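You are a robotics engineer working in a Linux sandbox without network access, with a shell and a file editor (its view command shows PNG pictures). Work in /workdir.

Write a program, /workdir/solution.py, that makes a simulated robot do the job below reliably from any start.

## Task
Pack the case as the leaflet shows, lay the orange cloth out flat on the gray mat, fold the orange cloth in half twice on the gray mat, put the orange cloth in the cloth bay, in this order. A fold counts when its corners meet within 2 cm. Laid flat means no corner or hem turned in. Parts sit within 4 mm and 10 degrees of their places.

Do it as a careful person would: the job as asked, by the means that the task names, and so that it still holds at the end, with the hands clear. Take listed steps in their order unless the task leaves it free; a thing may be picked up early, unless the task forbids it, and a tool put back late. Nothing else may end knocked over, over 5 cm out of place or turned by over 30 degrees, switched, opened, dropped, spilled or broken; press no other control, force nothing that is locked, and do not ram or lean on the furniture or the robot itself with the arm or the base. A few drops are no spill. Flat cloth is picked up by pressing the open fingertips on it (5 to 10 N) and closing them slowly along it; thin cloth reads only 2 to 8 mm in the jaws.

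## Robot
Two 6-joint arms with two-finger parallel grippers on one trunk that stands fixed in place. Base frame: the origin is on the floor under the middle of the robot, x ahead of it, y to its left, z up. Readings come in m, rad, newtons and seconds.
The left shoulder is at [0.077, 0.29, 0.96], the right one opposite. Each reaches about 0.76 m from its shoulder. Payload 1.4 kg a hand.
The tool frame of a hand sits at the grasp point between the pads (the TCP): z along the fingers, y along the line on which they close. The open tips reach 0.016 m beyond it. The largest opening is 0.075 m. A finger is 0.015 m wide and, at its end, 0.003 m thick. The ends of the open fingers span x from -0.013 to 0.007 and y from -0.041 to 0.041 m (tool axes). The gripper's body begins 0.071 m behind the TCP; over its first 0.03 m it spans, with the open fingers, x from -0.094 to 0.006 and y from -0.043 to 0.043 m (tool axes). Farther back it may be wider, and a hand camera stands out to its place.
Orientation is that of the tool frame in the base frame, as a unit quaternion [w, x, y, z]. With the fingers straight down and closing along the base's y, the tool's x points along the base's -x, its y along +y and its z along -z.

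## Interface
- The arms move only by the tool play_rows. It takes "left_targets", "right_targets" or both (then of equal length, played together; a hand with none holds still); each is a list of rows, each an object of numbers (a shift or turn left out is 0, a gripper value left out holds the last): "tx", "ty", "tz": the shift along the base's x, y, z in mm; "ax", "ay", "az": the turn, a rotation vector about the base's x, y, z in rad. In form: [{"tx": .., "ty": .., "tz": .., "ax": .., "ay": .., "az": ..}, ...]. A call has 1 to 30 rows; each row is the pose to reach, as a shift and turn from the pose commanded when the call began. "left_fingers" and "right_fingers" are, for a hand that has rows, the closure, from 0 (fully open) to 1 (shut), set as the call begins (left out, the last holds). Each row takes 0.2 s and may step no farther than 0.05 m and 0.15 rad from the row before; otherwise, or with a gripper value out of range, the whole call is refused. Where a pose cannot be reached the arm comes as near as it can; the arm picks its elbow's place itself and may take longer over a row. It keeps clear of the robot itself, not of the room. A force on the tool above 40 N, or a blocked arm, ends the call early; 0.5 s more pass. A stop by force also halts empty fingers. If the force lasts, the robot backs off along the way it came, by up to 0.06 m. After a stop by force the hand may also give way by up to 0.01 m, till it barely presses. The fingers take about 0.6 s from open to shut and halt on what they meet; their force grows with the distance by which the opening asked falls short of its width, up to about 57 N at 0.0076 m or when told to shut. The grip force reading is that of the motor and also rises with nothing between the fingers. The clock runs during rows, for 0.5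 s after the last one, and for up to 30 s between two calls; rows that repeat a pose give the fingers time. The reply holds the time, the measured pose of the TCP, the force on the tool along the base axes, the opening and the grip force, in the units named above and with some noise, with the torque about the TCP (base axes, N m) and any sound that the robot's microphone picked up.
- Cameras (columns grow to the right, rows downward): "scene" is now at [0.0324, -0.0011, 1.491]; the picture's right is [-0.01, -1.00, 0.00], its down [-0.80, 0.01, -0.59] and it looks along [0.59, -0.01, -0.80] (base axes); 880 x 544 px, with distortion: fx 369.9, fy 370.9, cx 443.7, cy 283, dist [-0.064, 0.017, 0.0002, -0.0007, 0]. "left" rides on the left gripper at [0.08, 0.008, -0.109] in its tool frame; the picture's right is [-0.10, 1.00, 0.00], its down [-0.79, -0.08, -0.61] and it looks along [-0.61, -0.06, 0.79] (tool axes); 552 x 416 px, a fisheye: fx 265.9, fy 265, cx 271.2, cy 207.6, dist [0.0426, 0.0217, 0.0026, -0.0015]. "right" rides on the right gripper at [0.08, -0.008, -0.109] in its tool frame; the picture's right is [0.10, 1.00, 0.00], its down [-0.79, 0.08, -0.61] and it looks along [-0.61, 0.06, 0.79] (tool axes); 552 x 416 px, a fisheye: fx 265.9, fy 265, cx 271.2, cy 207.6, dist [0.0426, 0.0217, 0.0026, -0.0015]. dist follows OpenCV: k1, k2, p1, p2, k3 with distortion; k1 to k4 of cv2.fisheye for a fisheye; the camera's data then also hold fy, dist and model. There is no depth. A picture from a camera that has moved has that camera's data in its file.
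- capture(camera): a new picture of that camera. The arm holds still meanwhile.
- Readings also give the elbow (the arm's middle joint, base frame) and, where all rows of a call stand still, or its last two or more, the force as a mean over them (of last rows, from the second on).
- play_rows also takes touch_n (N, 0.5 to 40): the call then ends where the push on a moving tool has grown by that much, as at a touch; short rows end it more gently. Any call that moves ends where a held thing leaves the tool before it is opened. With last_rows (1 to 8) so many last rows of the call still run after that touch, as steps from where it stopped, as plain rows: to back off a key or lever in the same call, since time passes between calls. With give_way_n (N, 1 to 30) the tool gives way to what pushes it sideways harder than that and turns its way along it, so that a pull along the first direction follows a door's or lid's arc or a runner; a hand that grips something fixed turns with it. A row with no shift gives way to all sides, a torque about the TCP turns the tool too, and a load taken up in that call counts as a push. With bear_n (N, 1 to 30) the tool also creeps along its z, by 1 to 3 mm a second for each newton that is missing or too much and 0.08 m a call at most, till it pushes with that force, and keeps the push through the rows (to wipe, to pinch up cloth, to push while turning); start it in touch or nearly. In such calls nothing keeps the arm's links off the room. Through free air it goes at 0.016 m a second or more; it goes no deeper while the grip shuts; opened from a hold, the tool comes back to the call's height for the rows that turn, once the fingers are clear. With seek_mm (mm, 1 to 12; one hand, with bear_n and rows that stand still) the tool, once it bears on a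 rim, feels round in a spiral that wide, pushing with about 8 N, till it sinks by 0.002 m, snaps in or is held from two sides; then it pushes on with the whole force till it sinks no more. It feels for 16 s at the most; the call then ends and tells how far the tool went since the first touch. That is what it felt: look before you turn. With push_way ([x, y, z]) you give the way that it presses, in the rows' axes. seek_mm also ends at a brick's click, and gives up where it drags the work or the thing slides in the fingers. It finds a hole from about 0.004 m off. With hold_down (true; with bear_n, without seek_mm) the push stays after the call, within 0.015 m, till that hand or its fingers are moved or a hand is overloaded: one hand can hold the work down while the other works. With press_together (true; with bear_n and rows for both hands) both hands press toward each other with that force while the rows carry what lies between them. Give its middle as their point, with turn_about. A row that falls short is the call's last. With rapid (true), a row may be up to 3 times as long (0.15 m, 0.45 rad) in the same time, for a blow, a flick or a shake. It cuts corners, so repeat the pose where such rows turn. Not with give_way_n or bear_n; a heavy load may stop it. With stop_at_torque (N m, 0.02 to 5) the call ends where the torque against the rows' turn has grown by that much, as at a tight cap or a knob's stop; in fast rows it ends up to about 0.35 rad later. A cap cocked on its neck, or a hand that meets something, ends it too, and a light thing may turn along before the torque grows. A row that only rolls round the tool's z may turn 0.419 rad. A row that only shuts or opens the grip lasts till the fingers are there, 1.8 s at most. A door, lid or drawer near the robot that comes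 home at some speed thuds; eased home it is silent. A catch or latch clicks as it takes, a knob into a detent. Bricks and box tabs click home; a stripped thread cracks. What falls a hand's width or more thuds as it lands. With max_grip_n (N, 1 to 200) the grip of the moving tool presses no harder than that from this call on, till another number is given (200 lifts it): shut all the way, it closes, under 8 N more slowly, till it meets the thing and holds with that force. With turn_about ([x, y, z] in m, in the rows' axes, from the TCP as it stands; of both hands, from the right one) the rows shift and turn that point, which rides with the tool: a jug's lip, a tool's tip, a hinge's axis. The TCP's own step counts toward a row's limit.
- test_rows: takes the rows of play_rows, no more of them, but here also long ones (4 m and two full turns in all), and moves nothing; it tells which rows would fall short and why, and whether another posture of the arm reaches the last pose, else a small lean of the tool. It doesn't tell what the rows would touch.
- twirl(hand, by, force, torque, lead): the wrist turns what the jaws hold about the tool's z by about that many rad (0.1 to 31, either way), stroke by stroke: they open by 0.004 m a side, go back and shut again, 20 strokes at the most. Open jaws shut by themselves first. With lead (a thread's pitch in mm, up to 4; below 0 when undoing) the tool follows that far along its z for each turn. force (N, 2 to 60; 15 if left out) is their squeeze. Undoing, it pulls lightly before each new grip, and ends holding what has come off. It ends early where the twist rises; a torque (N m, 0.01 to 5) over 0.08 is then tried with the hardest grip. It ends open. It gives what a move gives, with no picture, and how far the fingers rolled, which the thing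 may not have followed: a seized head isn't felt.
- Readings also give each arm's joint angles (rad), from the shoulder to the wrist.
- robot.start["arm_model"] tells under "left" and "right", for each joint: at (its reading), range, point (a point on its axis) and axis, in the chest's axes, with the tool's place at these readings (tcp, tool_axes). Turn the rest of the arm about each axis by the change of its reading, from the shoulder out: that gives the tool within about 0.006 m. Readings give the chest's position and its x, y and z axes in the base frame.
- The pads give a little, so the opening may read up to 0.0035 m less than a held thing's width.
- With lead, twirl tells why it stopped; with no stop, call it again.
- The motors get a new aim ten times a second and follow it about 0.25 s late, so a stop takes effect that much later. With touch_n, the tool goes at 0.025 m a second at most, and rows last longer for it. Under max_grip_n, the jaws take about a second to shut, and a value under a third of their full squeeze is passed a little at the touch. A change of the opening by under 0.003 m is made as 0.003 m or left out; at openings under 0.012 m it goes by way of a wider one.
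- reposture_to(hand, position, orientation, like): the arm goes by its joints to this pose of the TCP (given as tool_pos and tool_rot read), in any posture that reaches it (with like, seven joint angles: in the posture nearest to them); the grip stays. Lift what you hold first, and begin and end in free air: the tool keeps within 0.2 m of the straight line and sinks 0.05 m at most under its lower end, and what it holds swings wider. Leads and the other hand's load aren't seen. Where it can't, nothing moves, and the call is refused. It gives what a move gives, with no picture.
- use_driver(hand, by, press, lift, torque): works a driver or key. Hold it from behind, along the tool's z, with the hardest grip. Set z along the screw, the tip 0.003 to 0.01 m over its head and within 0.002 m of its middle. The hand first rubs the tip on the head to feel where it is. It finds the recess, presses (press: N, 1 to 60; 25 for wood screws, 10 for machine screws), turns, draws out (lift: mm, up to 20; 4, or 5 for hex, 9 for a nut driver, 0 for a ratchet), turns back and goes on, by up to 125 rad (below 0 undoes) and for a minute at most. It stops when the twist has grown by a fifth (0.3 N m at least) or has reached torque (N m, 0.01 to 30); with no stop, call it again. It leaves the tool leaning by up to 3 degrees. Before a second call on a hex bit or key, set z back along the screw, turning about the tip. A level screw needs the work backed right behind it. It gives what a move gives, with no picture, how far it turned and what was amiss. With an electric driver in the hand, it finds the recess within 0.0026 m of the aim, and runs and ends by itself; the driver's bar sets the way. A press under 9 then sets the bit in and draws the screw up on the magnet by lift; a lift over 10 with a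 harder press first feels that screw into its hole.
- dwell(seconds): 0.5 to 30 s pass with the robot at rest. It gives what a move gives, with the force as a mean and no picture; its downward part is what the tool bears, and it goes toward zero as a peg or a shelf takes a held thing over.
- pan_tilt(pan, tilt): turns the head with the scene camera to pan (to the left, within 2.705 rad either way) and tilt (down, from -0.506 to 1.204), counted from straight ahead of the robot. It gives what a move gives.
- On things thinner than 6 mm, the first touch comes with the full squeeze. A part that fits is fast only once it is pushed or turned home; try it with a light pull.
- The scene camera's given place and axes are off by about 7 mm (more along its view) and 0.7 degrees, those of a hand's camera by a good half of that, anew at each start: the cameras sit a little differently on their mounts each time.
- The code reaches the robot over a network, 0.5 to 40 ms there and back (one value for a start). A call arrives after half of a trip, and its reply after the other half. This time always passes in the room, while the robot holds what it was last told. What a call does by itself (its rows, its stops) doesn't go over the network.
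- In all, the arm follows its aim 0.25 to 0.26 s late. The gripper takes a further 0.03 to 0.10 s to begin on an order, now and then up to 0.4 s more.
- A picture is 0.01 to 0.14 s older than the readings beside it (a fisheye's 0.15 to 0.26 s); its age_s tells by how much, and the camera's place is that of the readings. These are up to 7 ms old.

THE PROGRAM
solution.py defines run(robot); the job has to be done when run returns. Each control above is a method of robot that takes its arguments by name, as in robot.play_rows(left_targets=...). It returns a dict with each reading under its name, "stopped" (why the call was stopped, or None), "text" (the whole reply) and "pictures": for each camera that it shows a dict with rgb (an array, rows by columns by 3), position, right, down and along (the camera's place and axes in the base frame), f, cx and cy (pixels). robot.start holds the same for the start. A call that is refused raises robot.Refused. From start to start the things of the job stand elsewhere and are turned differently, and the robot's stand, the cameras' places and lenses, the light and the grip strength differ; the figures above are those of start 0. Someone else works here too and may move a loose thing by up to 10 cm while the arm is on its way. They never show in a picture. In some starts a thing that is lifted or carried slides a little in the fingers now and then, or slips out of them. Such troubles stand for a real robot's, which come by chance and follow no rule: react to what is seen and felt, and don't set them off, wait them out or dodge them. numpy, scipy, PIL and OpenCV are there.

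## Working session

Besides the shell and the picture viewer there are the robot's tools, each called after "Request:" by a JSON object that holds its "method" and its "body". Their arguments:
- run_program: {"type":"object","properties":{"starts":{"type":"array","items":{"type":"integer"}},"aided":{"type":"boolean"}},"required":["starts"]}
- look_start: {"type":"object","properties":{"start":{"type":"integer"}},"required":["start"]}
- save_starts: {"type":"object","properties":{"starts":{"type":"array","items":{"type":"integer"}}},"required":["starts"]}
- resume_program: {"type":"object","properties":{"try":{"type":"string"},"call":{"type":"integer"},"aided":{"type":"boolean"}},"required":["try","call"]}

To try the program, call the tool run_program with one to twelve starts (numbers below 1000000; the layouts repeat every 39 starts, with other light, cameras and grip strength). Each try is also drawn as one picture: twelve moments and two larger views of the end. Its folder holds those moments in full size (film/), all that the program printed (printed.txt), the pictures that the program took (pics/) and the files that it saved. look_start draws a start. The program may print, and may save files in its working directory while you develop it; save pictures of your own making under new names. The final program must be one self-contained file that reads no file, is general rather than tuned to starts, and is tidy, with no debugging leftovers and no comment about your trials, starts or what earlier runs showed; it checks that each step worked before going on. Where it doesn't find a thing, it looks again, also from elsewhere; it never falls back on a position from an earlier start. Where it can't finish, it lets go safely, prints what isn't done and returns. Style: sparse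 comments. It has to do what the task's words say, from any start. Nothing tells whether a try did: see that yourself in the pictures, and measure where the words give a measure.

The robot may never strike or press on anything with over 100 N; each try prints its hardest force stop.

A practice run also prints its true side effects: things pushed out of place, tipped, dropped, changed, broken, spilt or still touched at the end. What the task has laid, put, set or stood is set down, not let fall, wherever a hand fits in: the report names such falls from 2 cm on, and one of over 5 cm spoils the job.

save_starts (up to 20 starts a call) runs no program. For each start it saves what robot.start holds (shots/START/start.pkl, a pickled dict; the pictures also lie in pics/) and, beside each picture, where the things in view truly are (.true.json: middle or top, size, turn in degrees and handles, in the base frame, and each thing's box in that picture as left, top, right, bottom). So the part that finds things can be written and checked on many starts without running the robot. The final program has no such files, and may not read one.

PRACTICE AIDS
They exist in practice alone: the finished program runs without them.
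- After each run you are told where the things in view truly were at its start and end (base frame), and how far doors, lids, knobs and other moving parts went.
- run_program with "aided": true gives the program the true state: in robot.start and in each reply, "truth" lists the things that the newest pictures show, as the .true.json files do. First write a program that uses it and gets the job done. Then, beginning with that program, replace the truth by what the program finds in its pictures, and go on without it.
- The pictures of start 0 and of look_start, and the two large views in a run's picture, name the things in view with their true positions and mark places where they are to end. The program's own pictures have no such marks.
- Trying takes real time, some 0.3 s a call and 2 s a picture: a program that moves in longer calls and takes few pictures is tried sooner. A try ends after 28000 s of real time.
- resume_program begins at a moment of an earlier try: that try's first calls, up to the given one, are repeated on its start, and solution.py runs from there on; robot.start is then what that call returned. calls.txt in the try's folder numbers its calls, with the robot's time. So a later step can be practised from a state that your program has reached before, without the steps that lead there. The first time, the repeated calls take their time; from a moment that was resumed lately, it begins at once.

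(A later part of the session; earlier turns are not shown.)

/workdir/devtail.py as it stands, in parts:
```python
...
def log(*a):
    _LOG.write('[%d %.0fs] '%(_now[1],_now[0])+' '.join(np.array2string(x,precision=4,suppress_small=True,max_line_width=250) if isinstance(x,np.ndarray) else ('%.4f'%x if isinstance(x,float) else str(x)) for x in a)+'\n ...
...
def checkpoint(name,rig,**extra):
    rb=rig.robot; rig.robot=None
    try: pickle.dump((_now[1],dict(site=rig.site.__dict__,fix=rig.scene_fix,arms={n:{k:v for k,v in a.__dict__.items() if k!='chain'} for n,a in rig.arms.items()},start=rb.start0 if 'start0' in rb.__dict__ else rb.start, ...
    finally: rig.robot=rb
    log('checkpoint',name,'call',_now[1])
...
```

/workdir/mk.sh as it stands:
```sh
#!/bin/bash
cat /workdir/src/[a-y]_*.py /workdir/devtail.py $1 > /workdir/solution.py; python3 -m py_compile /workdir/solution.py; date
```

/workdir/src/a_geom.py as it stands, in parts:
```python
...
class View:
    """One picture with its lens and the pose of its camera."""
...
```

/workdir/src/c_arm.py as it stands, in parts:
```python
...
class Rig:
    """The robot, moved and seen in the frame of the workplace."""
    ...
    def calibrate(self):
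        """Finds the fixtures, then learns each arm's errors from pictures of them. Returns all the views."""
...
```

```bash
cd /workdir && cat src/c_arm.py
```

```text
OPEN, TIP = 0.075, 0.016
# A finger's outline: (tool x, distance outward from its inner face, tool z).
FINGER_BACK = np.array([[0.0053, 0.0028, 0.0154], [0.0054, 0.0076, -0.0116], [0.0059, 0.0231, -0.0504]])
FINGER_FACE = np.array([[0.0043, 0.0004, 0.0165], [-0.0078, -0.0002, 0.0135], [-0.0466, 0.0019, -0.0303]])
FINGER_ROOT = np.array([[0.006, 0.025, -0.066], [0.006, 0.0, -0.066], [-0.075, 0.0, -0.066], [-0.075, 0.025, -0.066]])
CAMERA_AT = {"left": vec(0.080, 0.008, -0.1096), "right": vec(0.080, -0.008, -0.1096)}


def on_finger(points, side, width):
    return points * (1, side, 1) + (0, side * width / 2, 0)


def finger_edges(width):
    edges = []
    for side in (-1, 1):
        back, face = on_finger(FINGER_BACK, side, width), on_finger(FINGER_FACE, side, width)
        edges += [line_edge(back[k], back[k + 1], (0, side, 0), ANY, count) for k, count in enumerate((10, 22))]
        edges += [line_edge(face[k], face[k + 1], (0, -side, 0), ANY, count) for k, count in enumerate((4, 20))]
        edges.append(np.tile(np.r_[(back[0] + face[0]) / 2, 0, 1, 0, UP, ANY, 0], (3, 1)))
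    return np.vstack(edges)


def twist_rates(point, origin, axes=np.eye(3)):
    """How a pose at the point moves with shifts along, and turns about, the axes through the origin."""
    return np.block([[axes, np.cross(axes.T, point - origin).T], [np.zeros((3, 3)), axes]])


class Arm:
    """One arm: its readings, its commanded pose and a learnt map from readings to the tool's true pose."""

    # Spreads of the joints' zeros, sag and play; the base, the links and the tool; a passing local error.
    DOUBT = np.r_[[0.05] * 6, [0.03] * 6, [0.002] * 6, [0.015] * 6,
                  ([0.002] * 3 + [0.004] * 3) * 4, [0.002] * 3, [0.008] * 3, [0.0005] * 3, [0.002] * 3]

    def __init__(self, name, start):
        self.name = name
        self.side = 1 if name == "left" else -1
        self.chain = Chain(start["arm_model"][name], pose(start["chest position"], np.array(start["chest axes"]).T))
        self.base = self.chain.points[0]
        self.q, self.heading = self.chain.home, np.zeros(6)
        self.lag = vec(0.005, 0.010, 0.009, 0.007, 0.005, 0.008)
        self.forget()
        self.take(start)
        self.command = self.chain.tool.copy()
        self.told_mount = inverse(self.command) @ View(start["pictures"][name]).told
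        self.mount = pose(CAMERA_AT[name], self.told_mount[:3, :3])

    def forget(self):
        self.errors, self.cov = np.zeros(len(self.DOUBT)), np.diag(self.DOUBT ** 2)

    def recall(self, view):
        """Takes up the readings at which a picture was made."""
        self.set_reading(self.chain.forward(view.q)[0], view.q)
        self.heading, self.width = view.heading, view.opening

    def take(self, reply):
        """Takes in the readings of a reply."""
        w, x, y, z = reply[self.name + "_tool_rot"]
        self.width = reply[self.name + "_gripper_width"]
        self.squeeze = reply[self.name + "_gripper_force"]
        self.force = np.array(reply.get(self.name + "_mean force", reply[self.name + "_contact_force"]), float)
        joints = np.array(reply[self.name + "_joint angles"])[self.chain.used]
        self.set_reading(pose(reply[self.name + "_tool_pos"], Rotation.from_quat([x, y, z, w]).as_matrix()), joints)

    def set_reading(self, T, near):
        q = self.chain.solve(T, near)[0]
        keep = np.exp(-norm(q - self.q) / 0.6)
        self.errors[-6:] *= keep
        self.cov[-6:] *= keep
        self.cov[:, -6:] *= keep
        self.cov[-6:, -6:] += np.diag(self.DOUBT[-6:] ** 2) * (1 - keep ** 2)
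        self.heading = np.clip(self.heading + (q - self.q) / 0.01, -1, 1)
        self.q, self.read = q, T

    def _model(self, q, heading):
        """The true tool pose at these readings, its Jacobian and its rates by the learnt errors."""
        T, J, points = self.chain.forward(q)
        masses = np.array([points[2], points[3], apply(T, (-0.035, 0, -0.09))])
        share = np.array([[0, 0, 0], [0.8, 0.8, 1], [0, 0.8, 1], [0, 0, 1], [0, 0, 1], [0, 0, 1]])
        lever = np.sum(share[..., None] * (masses - points[:, None]), 1)
        load = np.sum(J[3:].T * np.cross(lever, -UP), 1) / 0.3 - (0, 2, 1.6, 0, 0, 0)
        e = self.errors
        T, J, points = self.chain.forward(q + e[:6] + e[6:12] * load + e[12:18] * heading)
        at = T[:3, 3]
        rates = [J, J * load, J * heading, twist_rates(at, self.base)]
        for i in range(1, 5):
            axis, link = J[3:, i], unit(np.cross(J[3:, i], np.cross(points[i + 1] - points[i], J[3:, i])))
            rates.append(twist_rates(at, points[i], np.c_[axis, link, np.cross(axis, link)]))
        rates = np.hstack(rates + [twist_rates(at, at, T[:3, :3]), np.eye(6)])
        return nudged(T, rates[:, 18:] @ e[18:]), J, rates

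    def true_at(self, q):
        return self._model(q, self.heading)[0]

    @property
    def T(self):
        return self.true_at(self.q)

    @property
    def at(self):
        return self.T[:3, 3]

    def doubt(self):
        rates = self._model(self.q, self.heading)[2]
        return rates @ self.cov @ rates.T

    def learn(self, T, information):
        """Takes in a measured true pose of the tool."""
        noise = np.linalg.inv(information + np.eye(6)) + spread(0.0002, 0.0008)
        before = self.errors.copy()
        for _ in range(3):
            guess, _, rates = self._model(self.q, self.heading)
            gain = self.cov @ rates.T @ np.linalg.inv(rates @ self.cov @ rates.T + noise)
            self.errors = before + gain @ (gap(guess, T) + rates @ (self.errors - before))
        self.cov = self.cov - gain @ rates @ self.cov
        self.cov = (self.cov + self.cov.T) / 2

    def joints_for(self, T, near=None):
        """The readings at which the tool truly has this pose, and their margin to the joints' ends."""
        if near is None:
            near = self.guess(T)
        aim, margin = self.chain.forward(near)[0], -1.0
        for _ in range(4):
            miss = gap(self.true_at(near), T)
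            aim = nudged(aim, miss)
            near, margin = self.chain.solve(aim, near)
            if norm(miss) < 0.004 or margin <= -1:
                break
        return near, margin

    def guess(self, T):
        """Joint angles from which the solver finds the elbow-up posture."""
        way = T[:2, 3] - 0.13 * T[:2, 2] - 0.044 * T[:2, 0] - self.base[:2]
        home = self.chain.points[4][:2] - self.base[:2]
        turn = wrap(np.arctan2(way[1], way[0]) - np.arctan2(home[1], home[0]))
        q = np.r_[self.chain.home[0] + turn * self.chain.axes[0][2], 0.4, 1.6, 1.0, np.pi / 2, 0.0]
        now, J, _ = self.chain.forward(q)
        own = now[:3, :3].T @ T[:3, :3]
        q[5] = np.arctan2(own[1, 0] - own[0, 1], own[0, 0] + own[1, 1]) * np.sign(J[3:, 5] @ now[:3, 2])
        return q

    def margin(self, T):
        return self.joints_for(T)[1]

    def hide_fingers(self, view):
        T, width = view.T @ inverse(self.mount), view.opening
        for side in (-1, 1):
            view.cover(apply(T, on_finger(np.vstack([FINGER_BACK[:2], FINGER_FACE]), side, width)), 2)
            view.cover(apply(T, on_finger(np.vstack([FINGER_BACK[1:], FINGER_FACE[2:], FINGER_ROOT]), side, width)))
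        rail = np.array([(0.008, y, -0.064) for y in np.linspace(-0.065, 0.065, 5)]
                        + [(0.008, y, -0.16) for y in (-0.06, 0.0, 0.06)])
        view.cover(apply(T, rail))

    def fit_mount(self, views):
        """Finds where the camera sits from the fingers' outline in its pictures."""
        T, cov = pose(self.mount[:3, 3]), spread(0.004, 0.005)
        for view in views:
            view.T = self.mount

        def edges_of(moved, view):
            return placed(finger_edges(view.opening), moved @ inverse(T))

        fit = Fit(views, edges_of, search_pose(views, edges_of, T, cov), cov, (4, 3, 2, 2), T)
        if fit.share > 0.4:
            self.mount = T @ inverse(fit.T) @ self.mount
        return fit.share > 0.4


class Unfinished(Exception):
    """A step that could not be done."""


class Rig:
    """The robot, moved and seen in the frame of the workplace."""

    ROW_KEYS = ("tx", "ty", "tz", "ax", "ay", "az")

    def __init__(self, robot):
        self.robot = robot
        self.arms = {name: Arm(name, robot.start) for name in HANDS}
        self.left, self.right = self.arms["left"], self.arms["right"]
        self.site, self.reply, self.scene_fix = None, robot.start, np.eye(4)

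    def _take(self, reply):
        self.reply = reply
        for arm in self.arms.values():
            arm.take(reply)
        return reply

    def _rows(self, arm, poses):
        return [dict(zip(self.ROW_KEYS, map(float, gap(arm.command, T) * (1e3, 1e3, 1e3, 1, 1, 1)))) for T in poses]

    def _commands(self, arm, path, lead):
        """Poses to command for a path of joint angles, each joint led by what its friction holds it back."""
        poses, last = [], arm.command
        way = np.clip((arm.chain.solve(arm.command, arm.q)[0] - arm.q) / arm.lag, -1, 1)
        for before, q in zip([arm.q] + path, path):
            way = np.clip(way + (q - before) / 0.0015, -1, 1)
            T = arm.chain.forward(q + lead * arm.lag * way)[0]
            step = gap(last, T)
            last = nudged(last, step / max(1.0, norm(step[:3]) / 0.049, norm(step[3:]) / 0.148))
            poses.append(last)
        return poses, way

    def play(self, paths, opening=None, free=True, **options):
        """Plays paths of joint angles, {arm: [q, ...]}; returns why it stopped, or None."""
        count = max(len(path) for path in paths.values())
        for first in range(0, count, 30):
            call, plans = dict(options), {}
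            for arm, path in paths.items():
                path = (list(path) + [path[-1]] * count)[first:min(first + 30, count)]
                plans[arm] = (arm.command, path[-1], *self._commands(arm, path, 1.0))
                call[arm.name + "_targets"] = self._rows(arm, plans[arm][2])
                width = opening.get(arm) if isinstance(opening, dict) else opening
                if width is not None:
                    call[arm.name + "_fingers"] = float(np.clip(1 - width / OPEN, 0, 1))
            stopped = self._take(self.robot.play_rows(**call))["stopped"]
            for arm, (began, goal, poses, way) in plans.items():
                if stopped or "bear_n" in options:
                    arm.command = self._command_after_stop(arm, [began] + poses, "bear_n" in options)
                else:
                    arm.command = poses[-1]
                    if free:
                        self._trim(arm, goal)
            if stopped:
                return stopped
        return None

    @staticmethod
    def _command_after_stop(arm, poses, crept):
        line = np.array([T[:3, 3] for T in poses])
        nearest = poses[int(np.argmin(np.linalg.norm(line - arm.read[:3, 3], axis=1)))]
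        way = arm.read[:3, 2] if crept else unit(line[-1] - line[0])
        return shifted(nearest, way * (way @ (arm.read[:3, 3] - nearest[:3, 3])))

    @staticmethod
    def _trim(arm, goal):
        """Puts a part of the last miss down to a commanded pose that is not where it was thought to be."""
        miss = gap(arm.chain.forward(goal)[0], arm.read)
        arm.command = nudged(arm.command, miss * (0.8 if norm(miss[:3]) > 0.006 else 0.25))

    def line(self, arm, poses, step=0.03, start=None):
        """Joint angles along straight lines through the poses, a step (or 3.5 times that in rad) apart."""
        path, q = [], arm.q if start is None else start
        now = arm.true_at(q)
        for T in poses:
            way = gap(now, T)
            count = int(np.ceil(max(norm(way[:3]) / step, norm(way[3:]) / min(3.5 * step + 0.02, 0.12), 1e-6)))
            for k in range(count):
                q, margin = arm.joints_for(nudged(now, way * (k + 1) / count), q)
                if margin < -0.03:
                    raise Unfinished("a pose is out of the %s arm's reach" % arm.name)
                path.append(q)
            now = T
        return path

    def swing(self, arm, T, step=0.04, start=None):
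        """Joint angles along an easy arc to the pose."""
        q = arm.q if start is None else start
        goal, margin = arm.joints_for(T)
        if margin < -0.03:
            raise Unfinished("a pose is out of the %s arm's reach" % arm.name)
        marks = [arm.chain.forward(q + (goal - q) * s)[0] for s in np.linspace(0, 1, 7)]
        ways = np.array([gap(a, b) for a, b in zip(marks, marks[1:])])
        cost = np.maximum(np.linalg.norm(ways[:, :3], axis=1) / step, np.linalg.norm(ways[:, 3:], axis=1) / (3 * step))
        count = int(np.ceil(6 * cost.max() + 1e-6))
        return [q + (goal - q) * s for s in np.r_[np.arange(1, count), count - 0.3, count] / count]

    def move(self, arm, poses, step=0.03, opening=None, rest=0, **options):
        path = self.line(arm, poses, step)
        return self.play({arm: path + path[-1:] * rest}, opening, **options)

    def go(self, goals, opening=None, step=0.04):
        return self.play({arm: (path := self.swing(arm, T, step)) + path[-1:] for arm, T in goals.items()}, opening)

    def hold(self, arms, opening=None, rows=1, **options):
        """Stands still, so that the fingers or a push can act."""
        call = dict(options)
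        for arm in arms:
            call[arm.name + "_targets"] = [{"tx": 0.0}] * rows
            if opening is not None:
                call[arm.name + "_fingers"] = float(np.clip(1 - opening / OPEN, 0, 1))
        before = {arm: arm.read for arm in arms}
        reply = self._take(self.robot.play_rows(**call))
        if "bear_n" in options:
            for arm in arms:
                arm.command = shifted(arm.command, arm.read[:3, 3] - before[arm][:3, 3])
        return reply

    def reachable(self, arm, path):
        """Whether the robot itself finds these joint angles in reach and clear of its own body."""
        picks = [path[i] for i in np.unique(np.linspace(0, len(path) - 1, 30).astype(int))]
        rows = self._rows(arm, [arm.chain.forward(q)[0] for q in picks])
        try:
            return "short" not in self.robot.test_rows(**{arm.name + "_targets": rows})["text"]
        except self.robot.Refused:
            return False

    def snapshot(self, arm):
        view = View(self.robot.capture(camera=arm.name)["pictures"][arm.name])
        arm.set_reading(view.told @ inverse(arm.told_mount), arm.q)
        view.q, view.heading, view.opening = arm.q, arm.heading, arm.width
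        return view

    def look(self, arm, covers=()):
        """A picture from the arm's camera. The fixtures in it refine what is known of the arm."""
        return self.register(arm, self.snapshot(arm), covers)

    def register(self, arm, view, covers=()):
        view.T = arm.T @ arm.mount
        arm.hide_fingers(view)
        open_view = view.blind
        for body in covers:
            view.cover(body)
        cov = 2 * arm.doubt() + spread(0.0007, 0.003)
        vague = np.sqrt(np.trace(cov[3:, 3:])) > 0.014
        fit = self.site.locate(view, arm.at, cov, search=vague)
        if not fit.good and not vague:
            fit = self.site.locate(view, arm.at, 9 * cov, search=True)
        if fit.good:
            arm.learn(view.T @ inverse(arm.mount), fit.information / 2)
        view.T, view.blind, view.located = arm.T @ arm.mount, open_view, fit.good
        return view

    def scene(self):
        view = View(self.robot.capture(camera="scene")["pictures"]["scene"])
        view.T = view.told @ self.scene_fix
        if self.site is None:
            self.site = Site(view)
        else:
            self.site.locate(view, apply(self.site.poses["case"], TABLE_Z * UP), spread(0.003, 0.004))
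        self.scene_fix = inverse(view.told) @ view.T
        return view

    def face(self, point):
        """Turns the head to a point."""
        way = point - View(self.robot.start["pictures"]["scene"]).eye
        tilt = np.arctan2(-way[2], np.hypot(way[0], way[1]))
        self._take(self.robot.pan_tilt(pan=float(np.arctan2(way[1], way[0])), tilt=float(min(tilt, 1.2))))

    def park(self, arms, opening=None):
        """Swings the arms out to the sides, out of the scene camera's way."""
        self.go({arm: pose(arm.base * (1, 1, 0) + (0.05, 0.27 * arm.side, 0.96), facing_down(1.4 * arm.side))
                 for arm in arms}, opening)

    def hover(self, arm, point, yaw=0.0, lean=0.0):
        """The most upright pose in reach at a point; yaw and lean count from the arm's own direction."""
        bearing = np.arctan2(*(point - arm.base)[1::-1])
        for extra in np.arange(0.0, 1.0, 0.1):
            T = pose(point, rot_z(bearing) @ rot([0, -lean - extra, 0]) @ facing_down(yaw))
            if arm.margin(T) > 0.12:
                break
        return T

    def calibrate(self):
        """Finds the fixtures, then learns each arm's errors from pictures of them. Returns all the views."""
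        self.go({arm: shifted(arm.T, (0, 0, max(0.0, 0.97 - arm.at[2]))) for arm in self.arms.values()}, OPEN)
        self.park(self.arms.values())
        for point in ((0.36, -0.14), (0.4, 0.0), (0.33, -0.25), (0.3, -0.1)):
            self.face(vec(*point, TABLE_Z))
            self.site = None
            overview = self.scene()
            if self.site.found:
                break
        else:
            raise Unfinished("the case and the mat were not found")
        case, mat = self.site.poses["case"], self.site.poses["mat"]
        tours = {
            self.right: [(case, (-0.03, -0.03, 0.93), 0.0, 0.075), (case, (-0.05, 0.02, 0.88), 0.9, 0.05),
                         (case, (0.06, -0.21, 0.95), 0.5, 0.075), (case, (-0.02, -0.25, 0.95), -0.9, 0.04),
                         (case, (-0.04, -0.26, 0.96), 1.2, 0.075)],
            self.left: [(mat, (-0.03, -0.17, 0.95), -0.5, 0.075), (mat, (-0.02, -0.1, 0.9), 0.3, 0.04),
                        (mat, (0.02, 0.0, 0.96), 0.0, 0.06), (mat, (-0.04, 0.1, 0.92), -1.0, 0.075)]}
        views = {}
        for arm, tour in tours.items():
            views[arm] = []
            for frame, point, yaw, opening in tour:
                self.go({arm: self.hover(arm, apply(frame, point), yaw)}, opening)
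                views[arm].append(self.snapshot(arm))
            self.park([arm], OPEN)
        for arm in tours:
            if not arm.fit_mount(views[arm]):
                raise Unfinished("the %s hand's fingers were not made out" % arm.name)
        for final in (False, True):
            for arm in tours:
                arm.forget()
                for view in views[arm]:
                    arm.recall(view)
                    self.register(arm, view)
                arm.take(self.reply)
            located = [overview] + [view for arm in tours for view in views[arm] if view.located]
            for _ in range(0 if final else 3):
                self.site.adjust(located)
        self.scene_fix = inverse(overview.told) @ overview.T
        if any(sum(view.located for view in views[arm]) < 2 for arm in tours):
            raise Unfinished("the hands' cameras did not find the case and the mat")
        return [overview] + views[self.right]
```

View /workdir/start0/pics/000_scene.png

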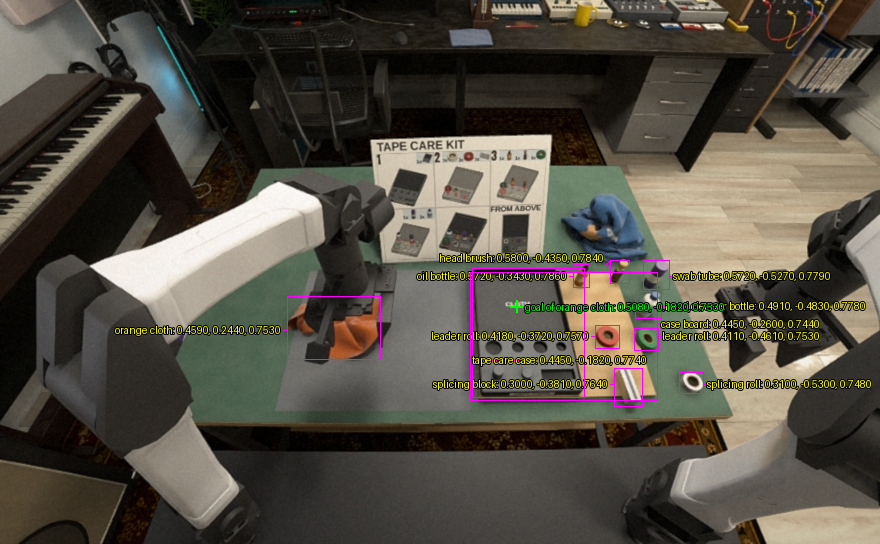

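```bash
cd /workdir && cat truth.py sheet.py last.sh && ls runs runs/006_start6 runs/006_start6/pics | head -80 && cat runs/006_start6/calls.txt | head -50 && ls /tmp/*.py && cat shots/0/pics/000_scene.true.json | head -120
```

```text
import json,pickle,numpy as np
def truth(i):
    T=[];seen=set()
    for c in ('scene','left','right'):
        for k,t in enumerate(json.load(open(f'shots/{i}/pics/000_{c}.true.json'))['things']):
            key=(t['name'],tuple(t.get('centre',t.get('top'))))
            if key not in seen: seen.add(key); T.append(t)
    return T
import sys,cv2,glob,numpy as np
# sheet.py run out cols scale names...   (name: 033 or 033:x0,y0,x1,y1)
run,out,cols,size=sys.argv[1],sys.argv[2],int(sys.argv[3]),int(sys.argv[4])
ims=[]
for n in sys.argv[5:]:
    crop=None
    if ':' in n: n,c=n.split(':'); crop=list(map(int,c.split(',')))
    for f in sorted(glob.glob(f'{run}/pics/{n}*.png')):
        im=cv2.imread(f)
        if crop: im=im[crop[1]:crop[3],crop[0]:crop[2]]
        h=size*3//4; s=min(size/im.shape[1],h/im.shape[0]); im=cv2.resize(im,None,fx=s,fy=s,interpolation=cv2.INTER_AREA if s<1 else cv2.INTER_CUBIC)
        o=np.zeros((h,size,3),np.uint8); o[:im.shape[0],:im.shape[1]]=im[:h,:size]; cv2.putText(o,f.split('/')[-1][:-4],(3,14),0,.5,(0,255,255),1); ims.append(o)
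while len(ims)%cols: ims.append(ims[0]*0)
cv2.imwrite(out,np.vstack([np.hstack(ims[i:i+cols]) for i in range(0,len(ims),cols)]))
ls -d /workdir/runs/* | sort | tail -${1:-1}
runs:
003_start0
004_start1
004_start30
004_start6
005_start5
006_start6
007_start6

runs/006_start6:
calls.txt
cp_cal.pkl
film
film.png
log.txt
pics
printed.txt
rec.pkl
solution.py

runs/006_start6/pics:
000_left.json
000_left.png
000_right.json
000_right.png
000_scene.json
000_scene.png
005_scene.json
005_scene.png
007_right.json
007_right.png
010_right.json
010_right.png
012_right.json
012_right.png
015_right.json
015_right.png
017_right.json
017_right.png
022_left.json
022_left.png
024_left.json
024_left.png
026_left.json
026_left.png
029_left.json
029_left.png
033_scene.json
033_scene.png
036_left.json
036_left.png
038_left.json
038_left.png
042_left.json
042_left.png
044_left.json
044_left.png
045_scene.json
045_scene.png
047_scene.json
047_scene.png
048_left.json
048_left.png
050_scene.json
050_scene.png
1 1.2 s play_rows
2 5.8 s play_rows
3 7.0 s pan_tilt
4 7.0 s capture
5 11.7 s play_rows
6 11.7 s capture
7 14.5 s play_rows
8 14.5 s capture
9 17.3 s play_rows
10 17.3 s capture
11 21.1 s play_rows
12 21.1 s capture
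13 25.7 s play_rows
14 25.7 s capture
15 30.1 s play_rows
16 36.7 s play_rows
17 36.7 s capture
18 39.5 s play_rows
19 39.5 s capture
20 41.2 s play_rows
21 41.3 s capture
22 43.6 s play_rows
23 43.7 s capture
24 49.2 s play_rows
25 53.6 s pan_tilt
26 53.6 s capture
27 58.8 s play_rows
28 58.9 s capture
29 60.5 s play_rows
30 60.5 s capture
31 62.3 s play_rows
32 64.8 s play_rows
33 64.8 s capture
34 66.5 s play_rows
35 66.5 s capture
36 66.6 s capture
37 69.8 s play_rows
38 69.8 s capture
39 69.9 s capture
40 72.5 s dwell
41 72.5 s capture
/tmp/arm.py
/tmp/ba.py
/tmp/exp.py
/tmp/fing.py
/tmp/k.py
/tmp/lib_all.py
/tmp/parts.py
/tmp/r.py
/tmp/t1.py
{"time_s": 0.0, "things": [{"name": "splicing block", "centre": [0.3, -0.381, 0.764], "size": [0.068, 0.022, 0.03], "yaw": 5.0, "tilt": 0, "foot_top_z": [0.749, 0.779], "box": [614, 368, 642, 406]}, {"name": "leader roll", "centre": [0.418, -0.372, 0.757], "size": [0.048, 0.048, 0.016], "yaw": 75.0, "tilt": 0, "foot_top_z": [0.749, 0.765], "box": [595, 325, 619, 348]}, {"name": "leader roll", "centre": [0.411, -0.461, 0.753], "size": [0.048, 0.048, 0.016], "yaw": 178.0, "tilt": 13, "foot_top_z": [0.74, 0.767], "box": [634, 328, 658, 350]}, {"name": "splicing roll", "centre": [0.31, -0.53, 0.748], "size": [0.04, 0.04, 0.016], "yaw": -111.0, "tilt": 0, "foot_top_z": [0.74, 0.756], "box": [679, 372, 703, 393]}, {"name": "head brush", "centre": [0.58, -0.435, 0.784], "size": [0.021, 0.021, 0.07], "yaw": 35.0, "tilt": 0, "foot_top_z": [0.749, 0.819], "box": [610, 260, 629, 283]}, {"name": "oil bottle", "centre": [0.572, -0.343, 0.786], "size": [0.024, 0.024, 0.074], "yaw": -160.0, "tilt": 0, "foot_top_z": [0.749, 0.823], "box": [573, 264, 589, 287]}, {"name": "head cleaner bottle", "centre": [0.491, -0.483, 0.778], "size": [0.034, 0.034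, 0.076], "yaw": -9.0, "tilt": 0, "foot_top_z": [0.74, 0.816], "box": [635, 291, 661, 318]}, {"name": "swab tube", "centre": [0.572, -0.527, 0.779], "size": [0.03, 0.03, 0.078], "yaw": 74.0, "tilt": 0, "foot_top_z": [0.74, 0.818], "box": [643, 260, 669, 289]}, {"name": "orange cloth", "centre": [0.459, 0.244, 0.753], "corners": [[0.539, 0.15, 0.746], [0.507, 0.333, 0.758], [0.447, 0.353, 0.746], [0.407, 0.147, 0.769]], "top_z": 0.791, "own_corners": [[0.447, 0.353, 0.746], [0.47, 0.293, 0.741], [0.539, 0.15, 0.746], [0.383, 0.254, 0.741]], "lies_open": 0.29, "box": [287, 296, 380, 359]}, {"name": "gray mat", "top": [0.445, 0.14, 0.74], "size": [0.4, 0.36], "yaw": -90.0}, {"name": "cloth bay", "top": [0.508, -0.182, 0.753], "size": [0.196, 0.176], "yaw": -90.0}, {"name": "case board", "centre": [0.445, -0.26, 0.744], "size": [0.37, 0.32, 0.009], "yaw": -90.0, "tilt": 0, "foot_top_z": [0.74, 0.749], "box": [470, 272, 657, 400]}, {"name": "tape care case", "centre": [0.445, -0.182, 0.774], "size": [0.206, 0.312, 0.05], "yaw": -90.0, "tilt": 0, "foot_top_z": [0.749, 0.799], "box": [472, 268, 584, 397]}]}
```

```bash
cd /workdir && python3 sheet.py runs/006_start6 v/a.png 3 640 005 007 010 012 015 017
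```

```text
(no output)
```

View /workdir/v/a.png

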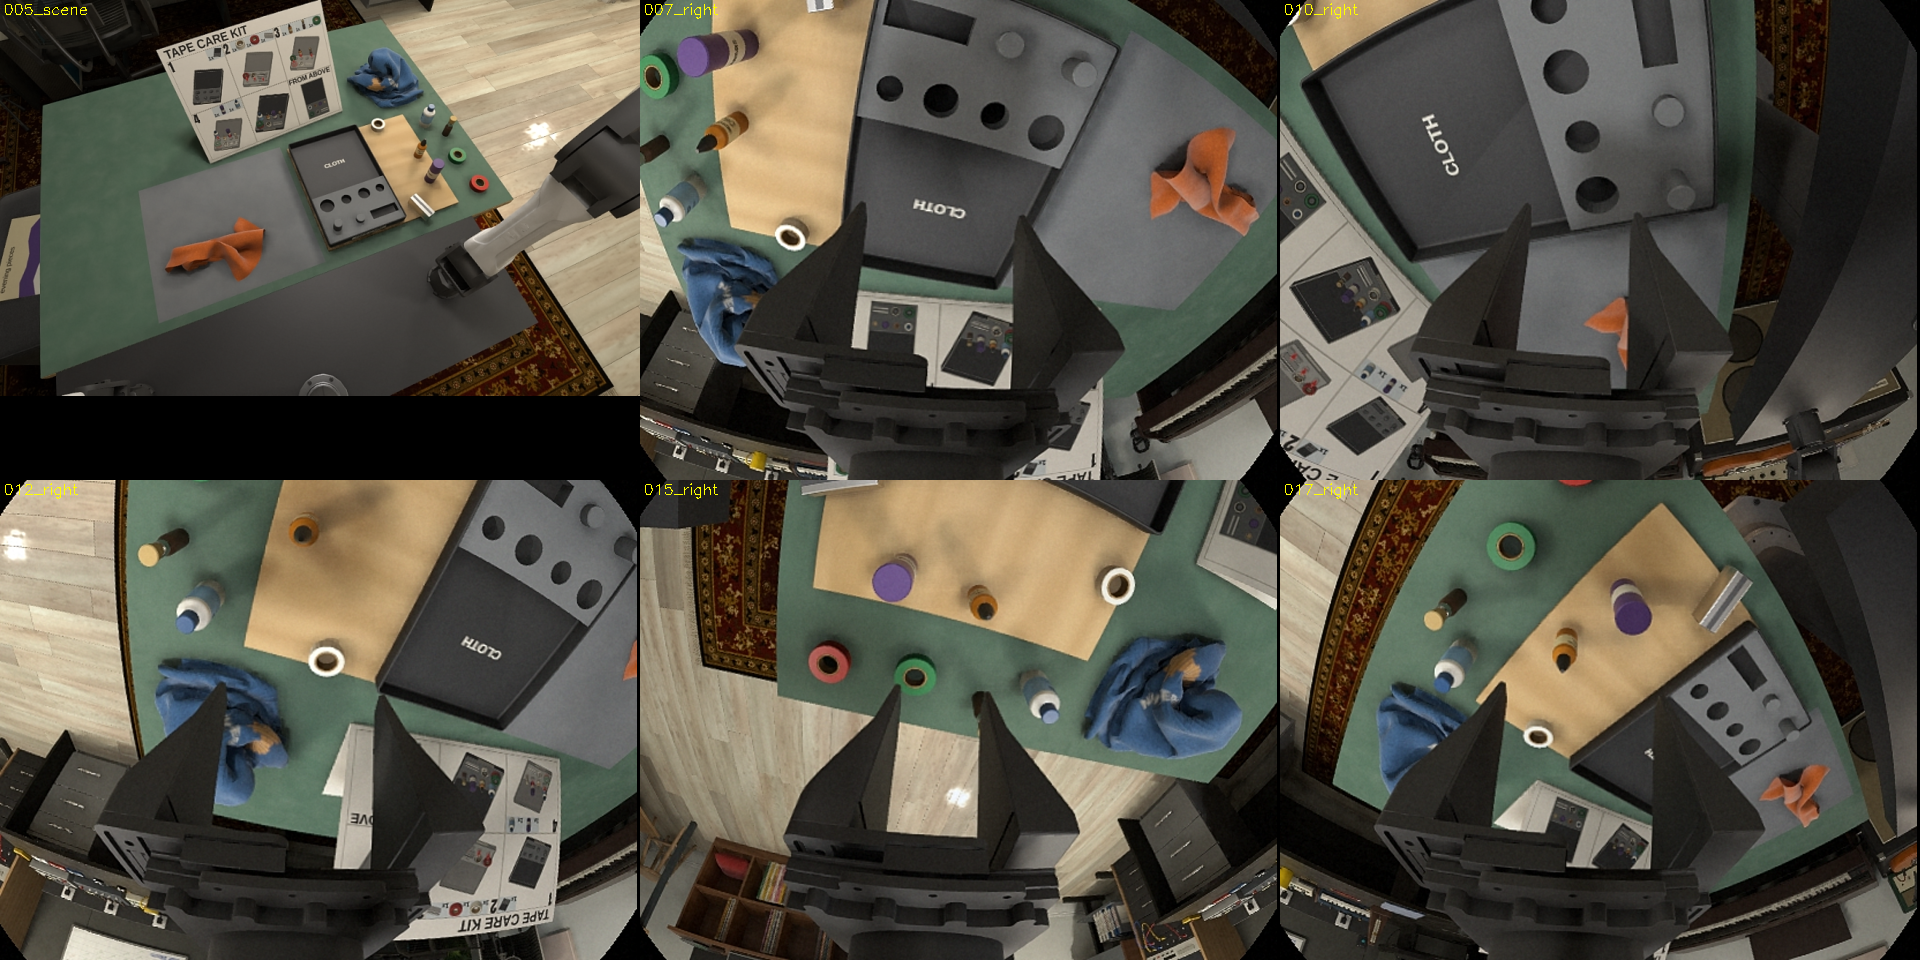

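```bash
cd /workdir && cat >> devtail.py <<'EOF'
def pack_views(views): return [{k:v for k,v in w.__dict__.items() if k!='_tones'} for w in views]
def unpack_views(ds):
    out=[]
    for d in ds:
        v=View.__new__(View); v.__dict__.update(d); v._tones={}; out.append(v)
    return out
EOF
cat > /tmp/exp.py <<'EOF'
def experiment(robot):
    rig=Rig(robot)
    t=_time.process_time()
    views=rig.calibrate()
    log('cpu',_time.process_time()-t,'located',[getattr(v,'located',1) for v in views])
    checkpoint('cal',rig,views=pack_views(views))
EOF
./mk.sh /tmp/exp.py
```

```text
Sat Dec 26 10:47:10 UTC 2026
```

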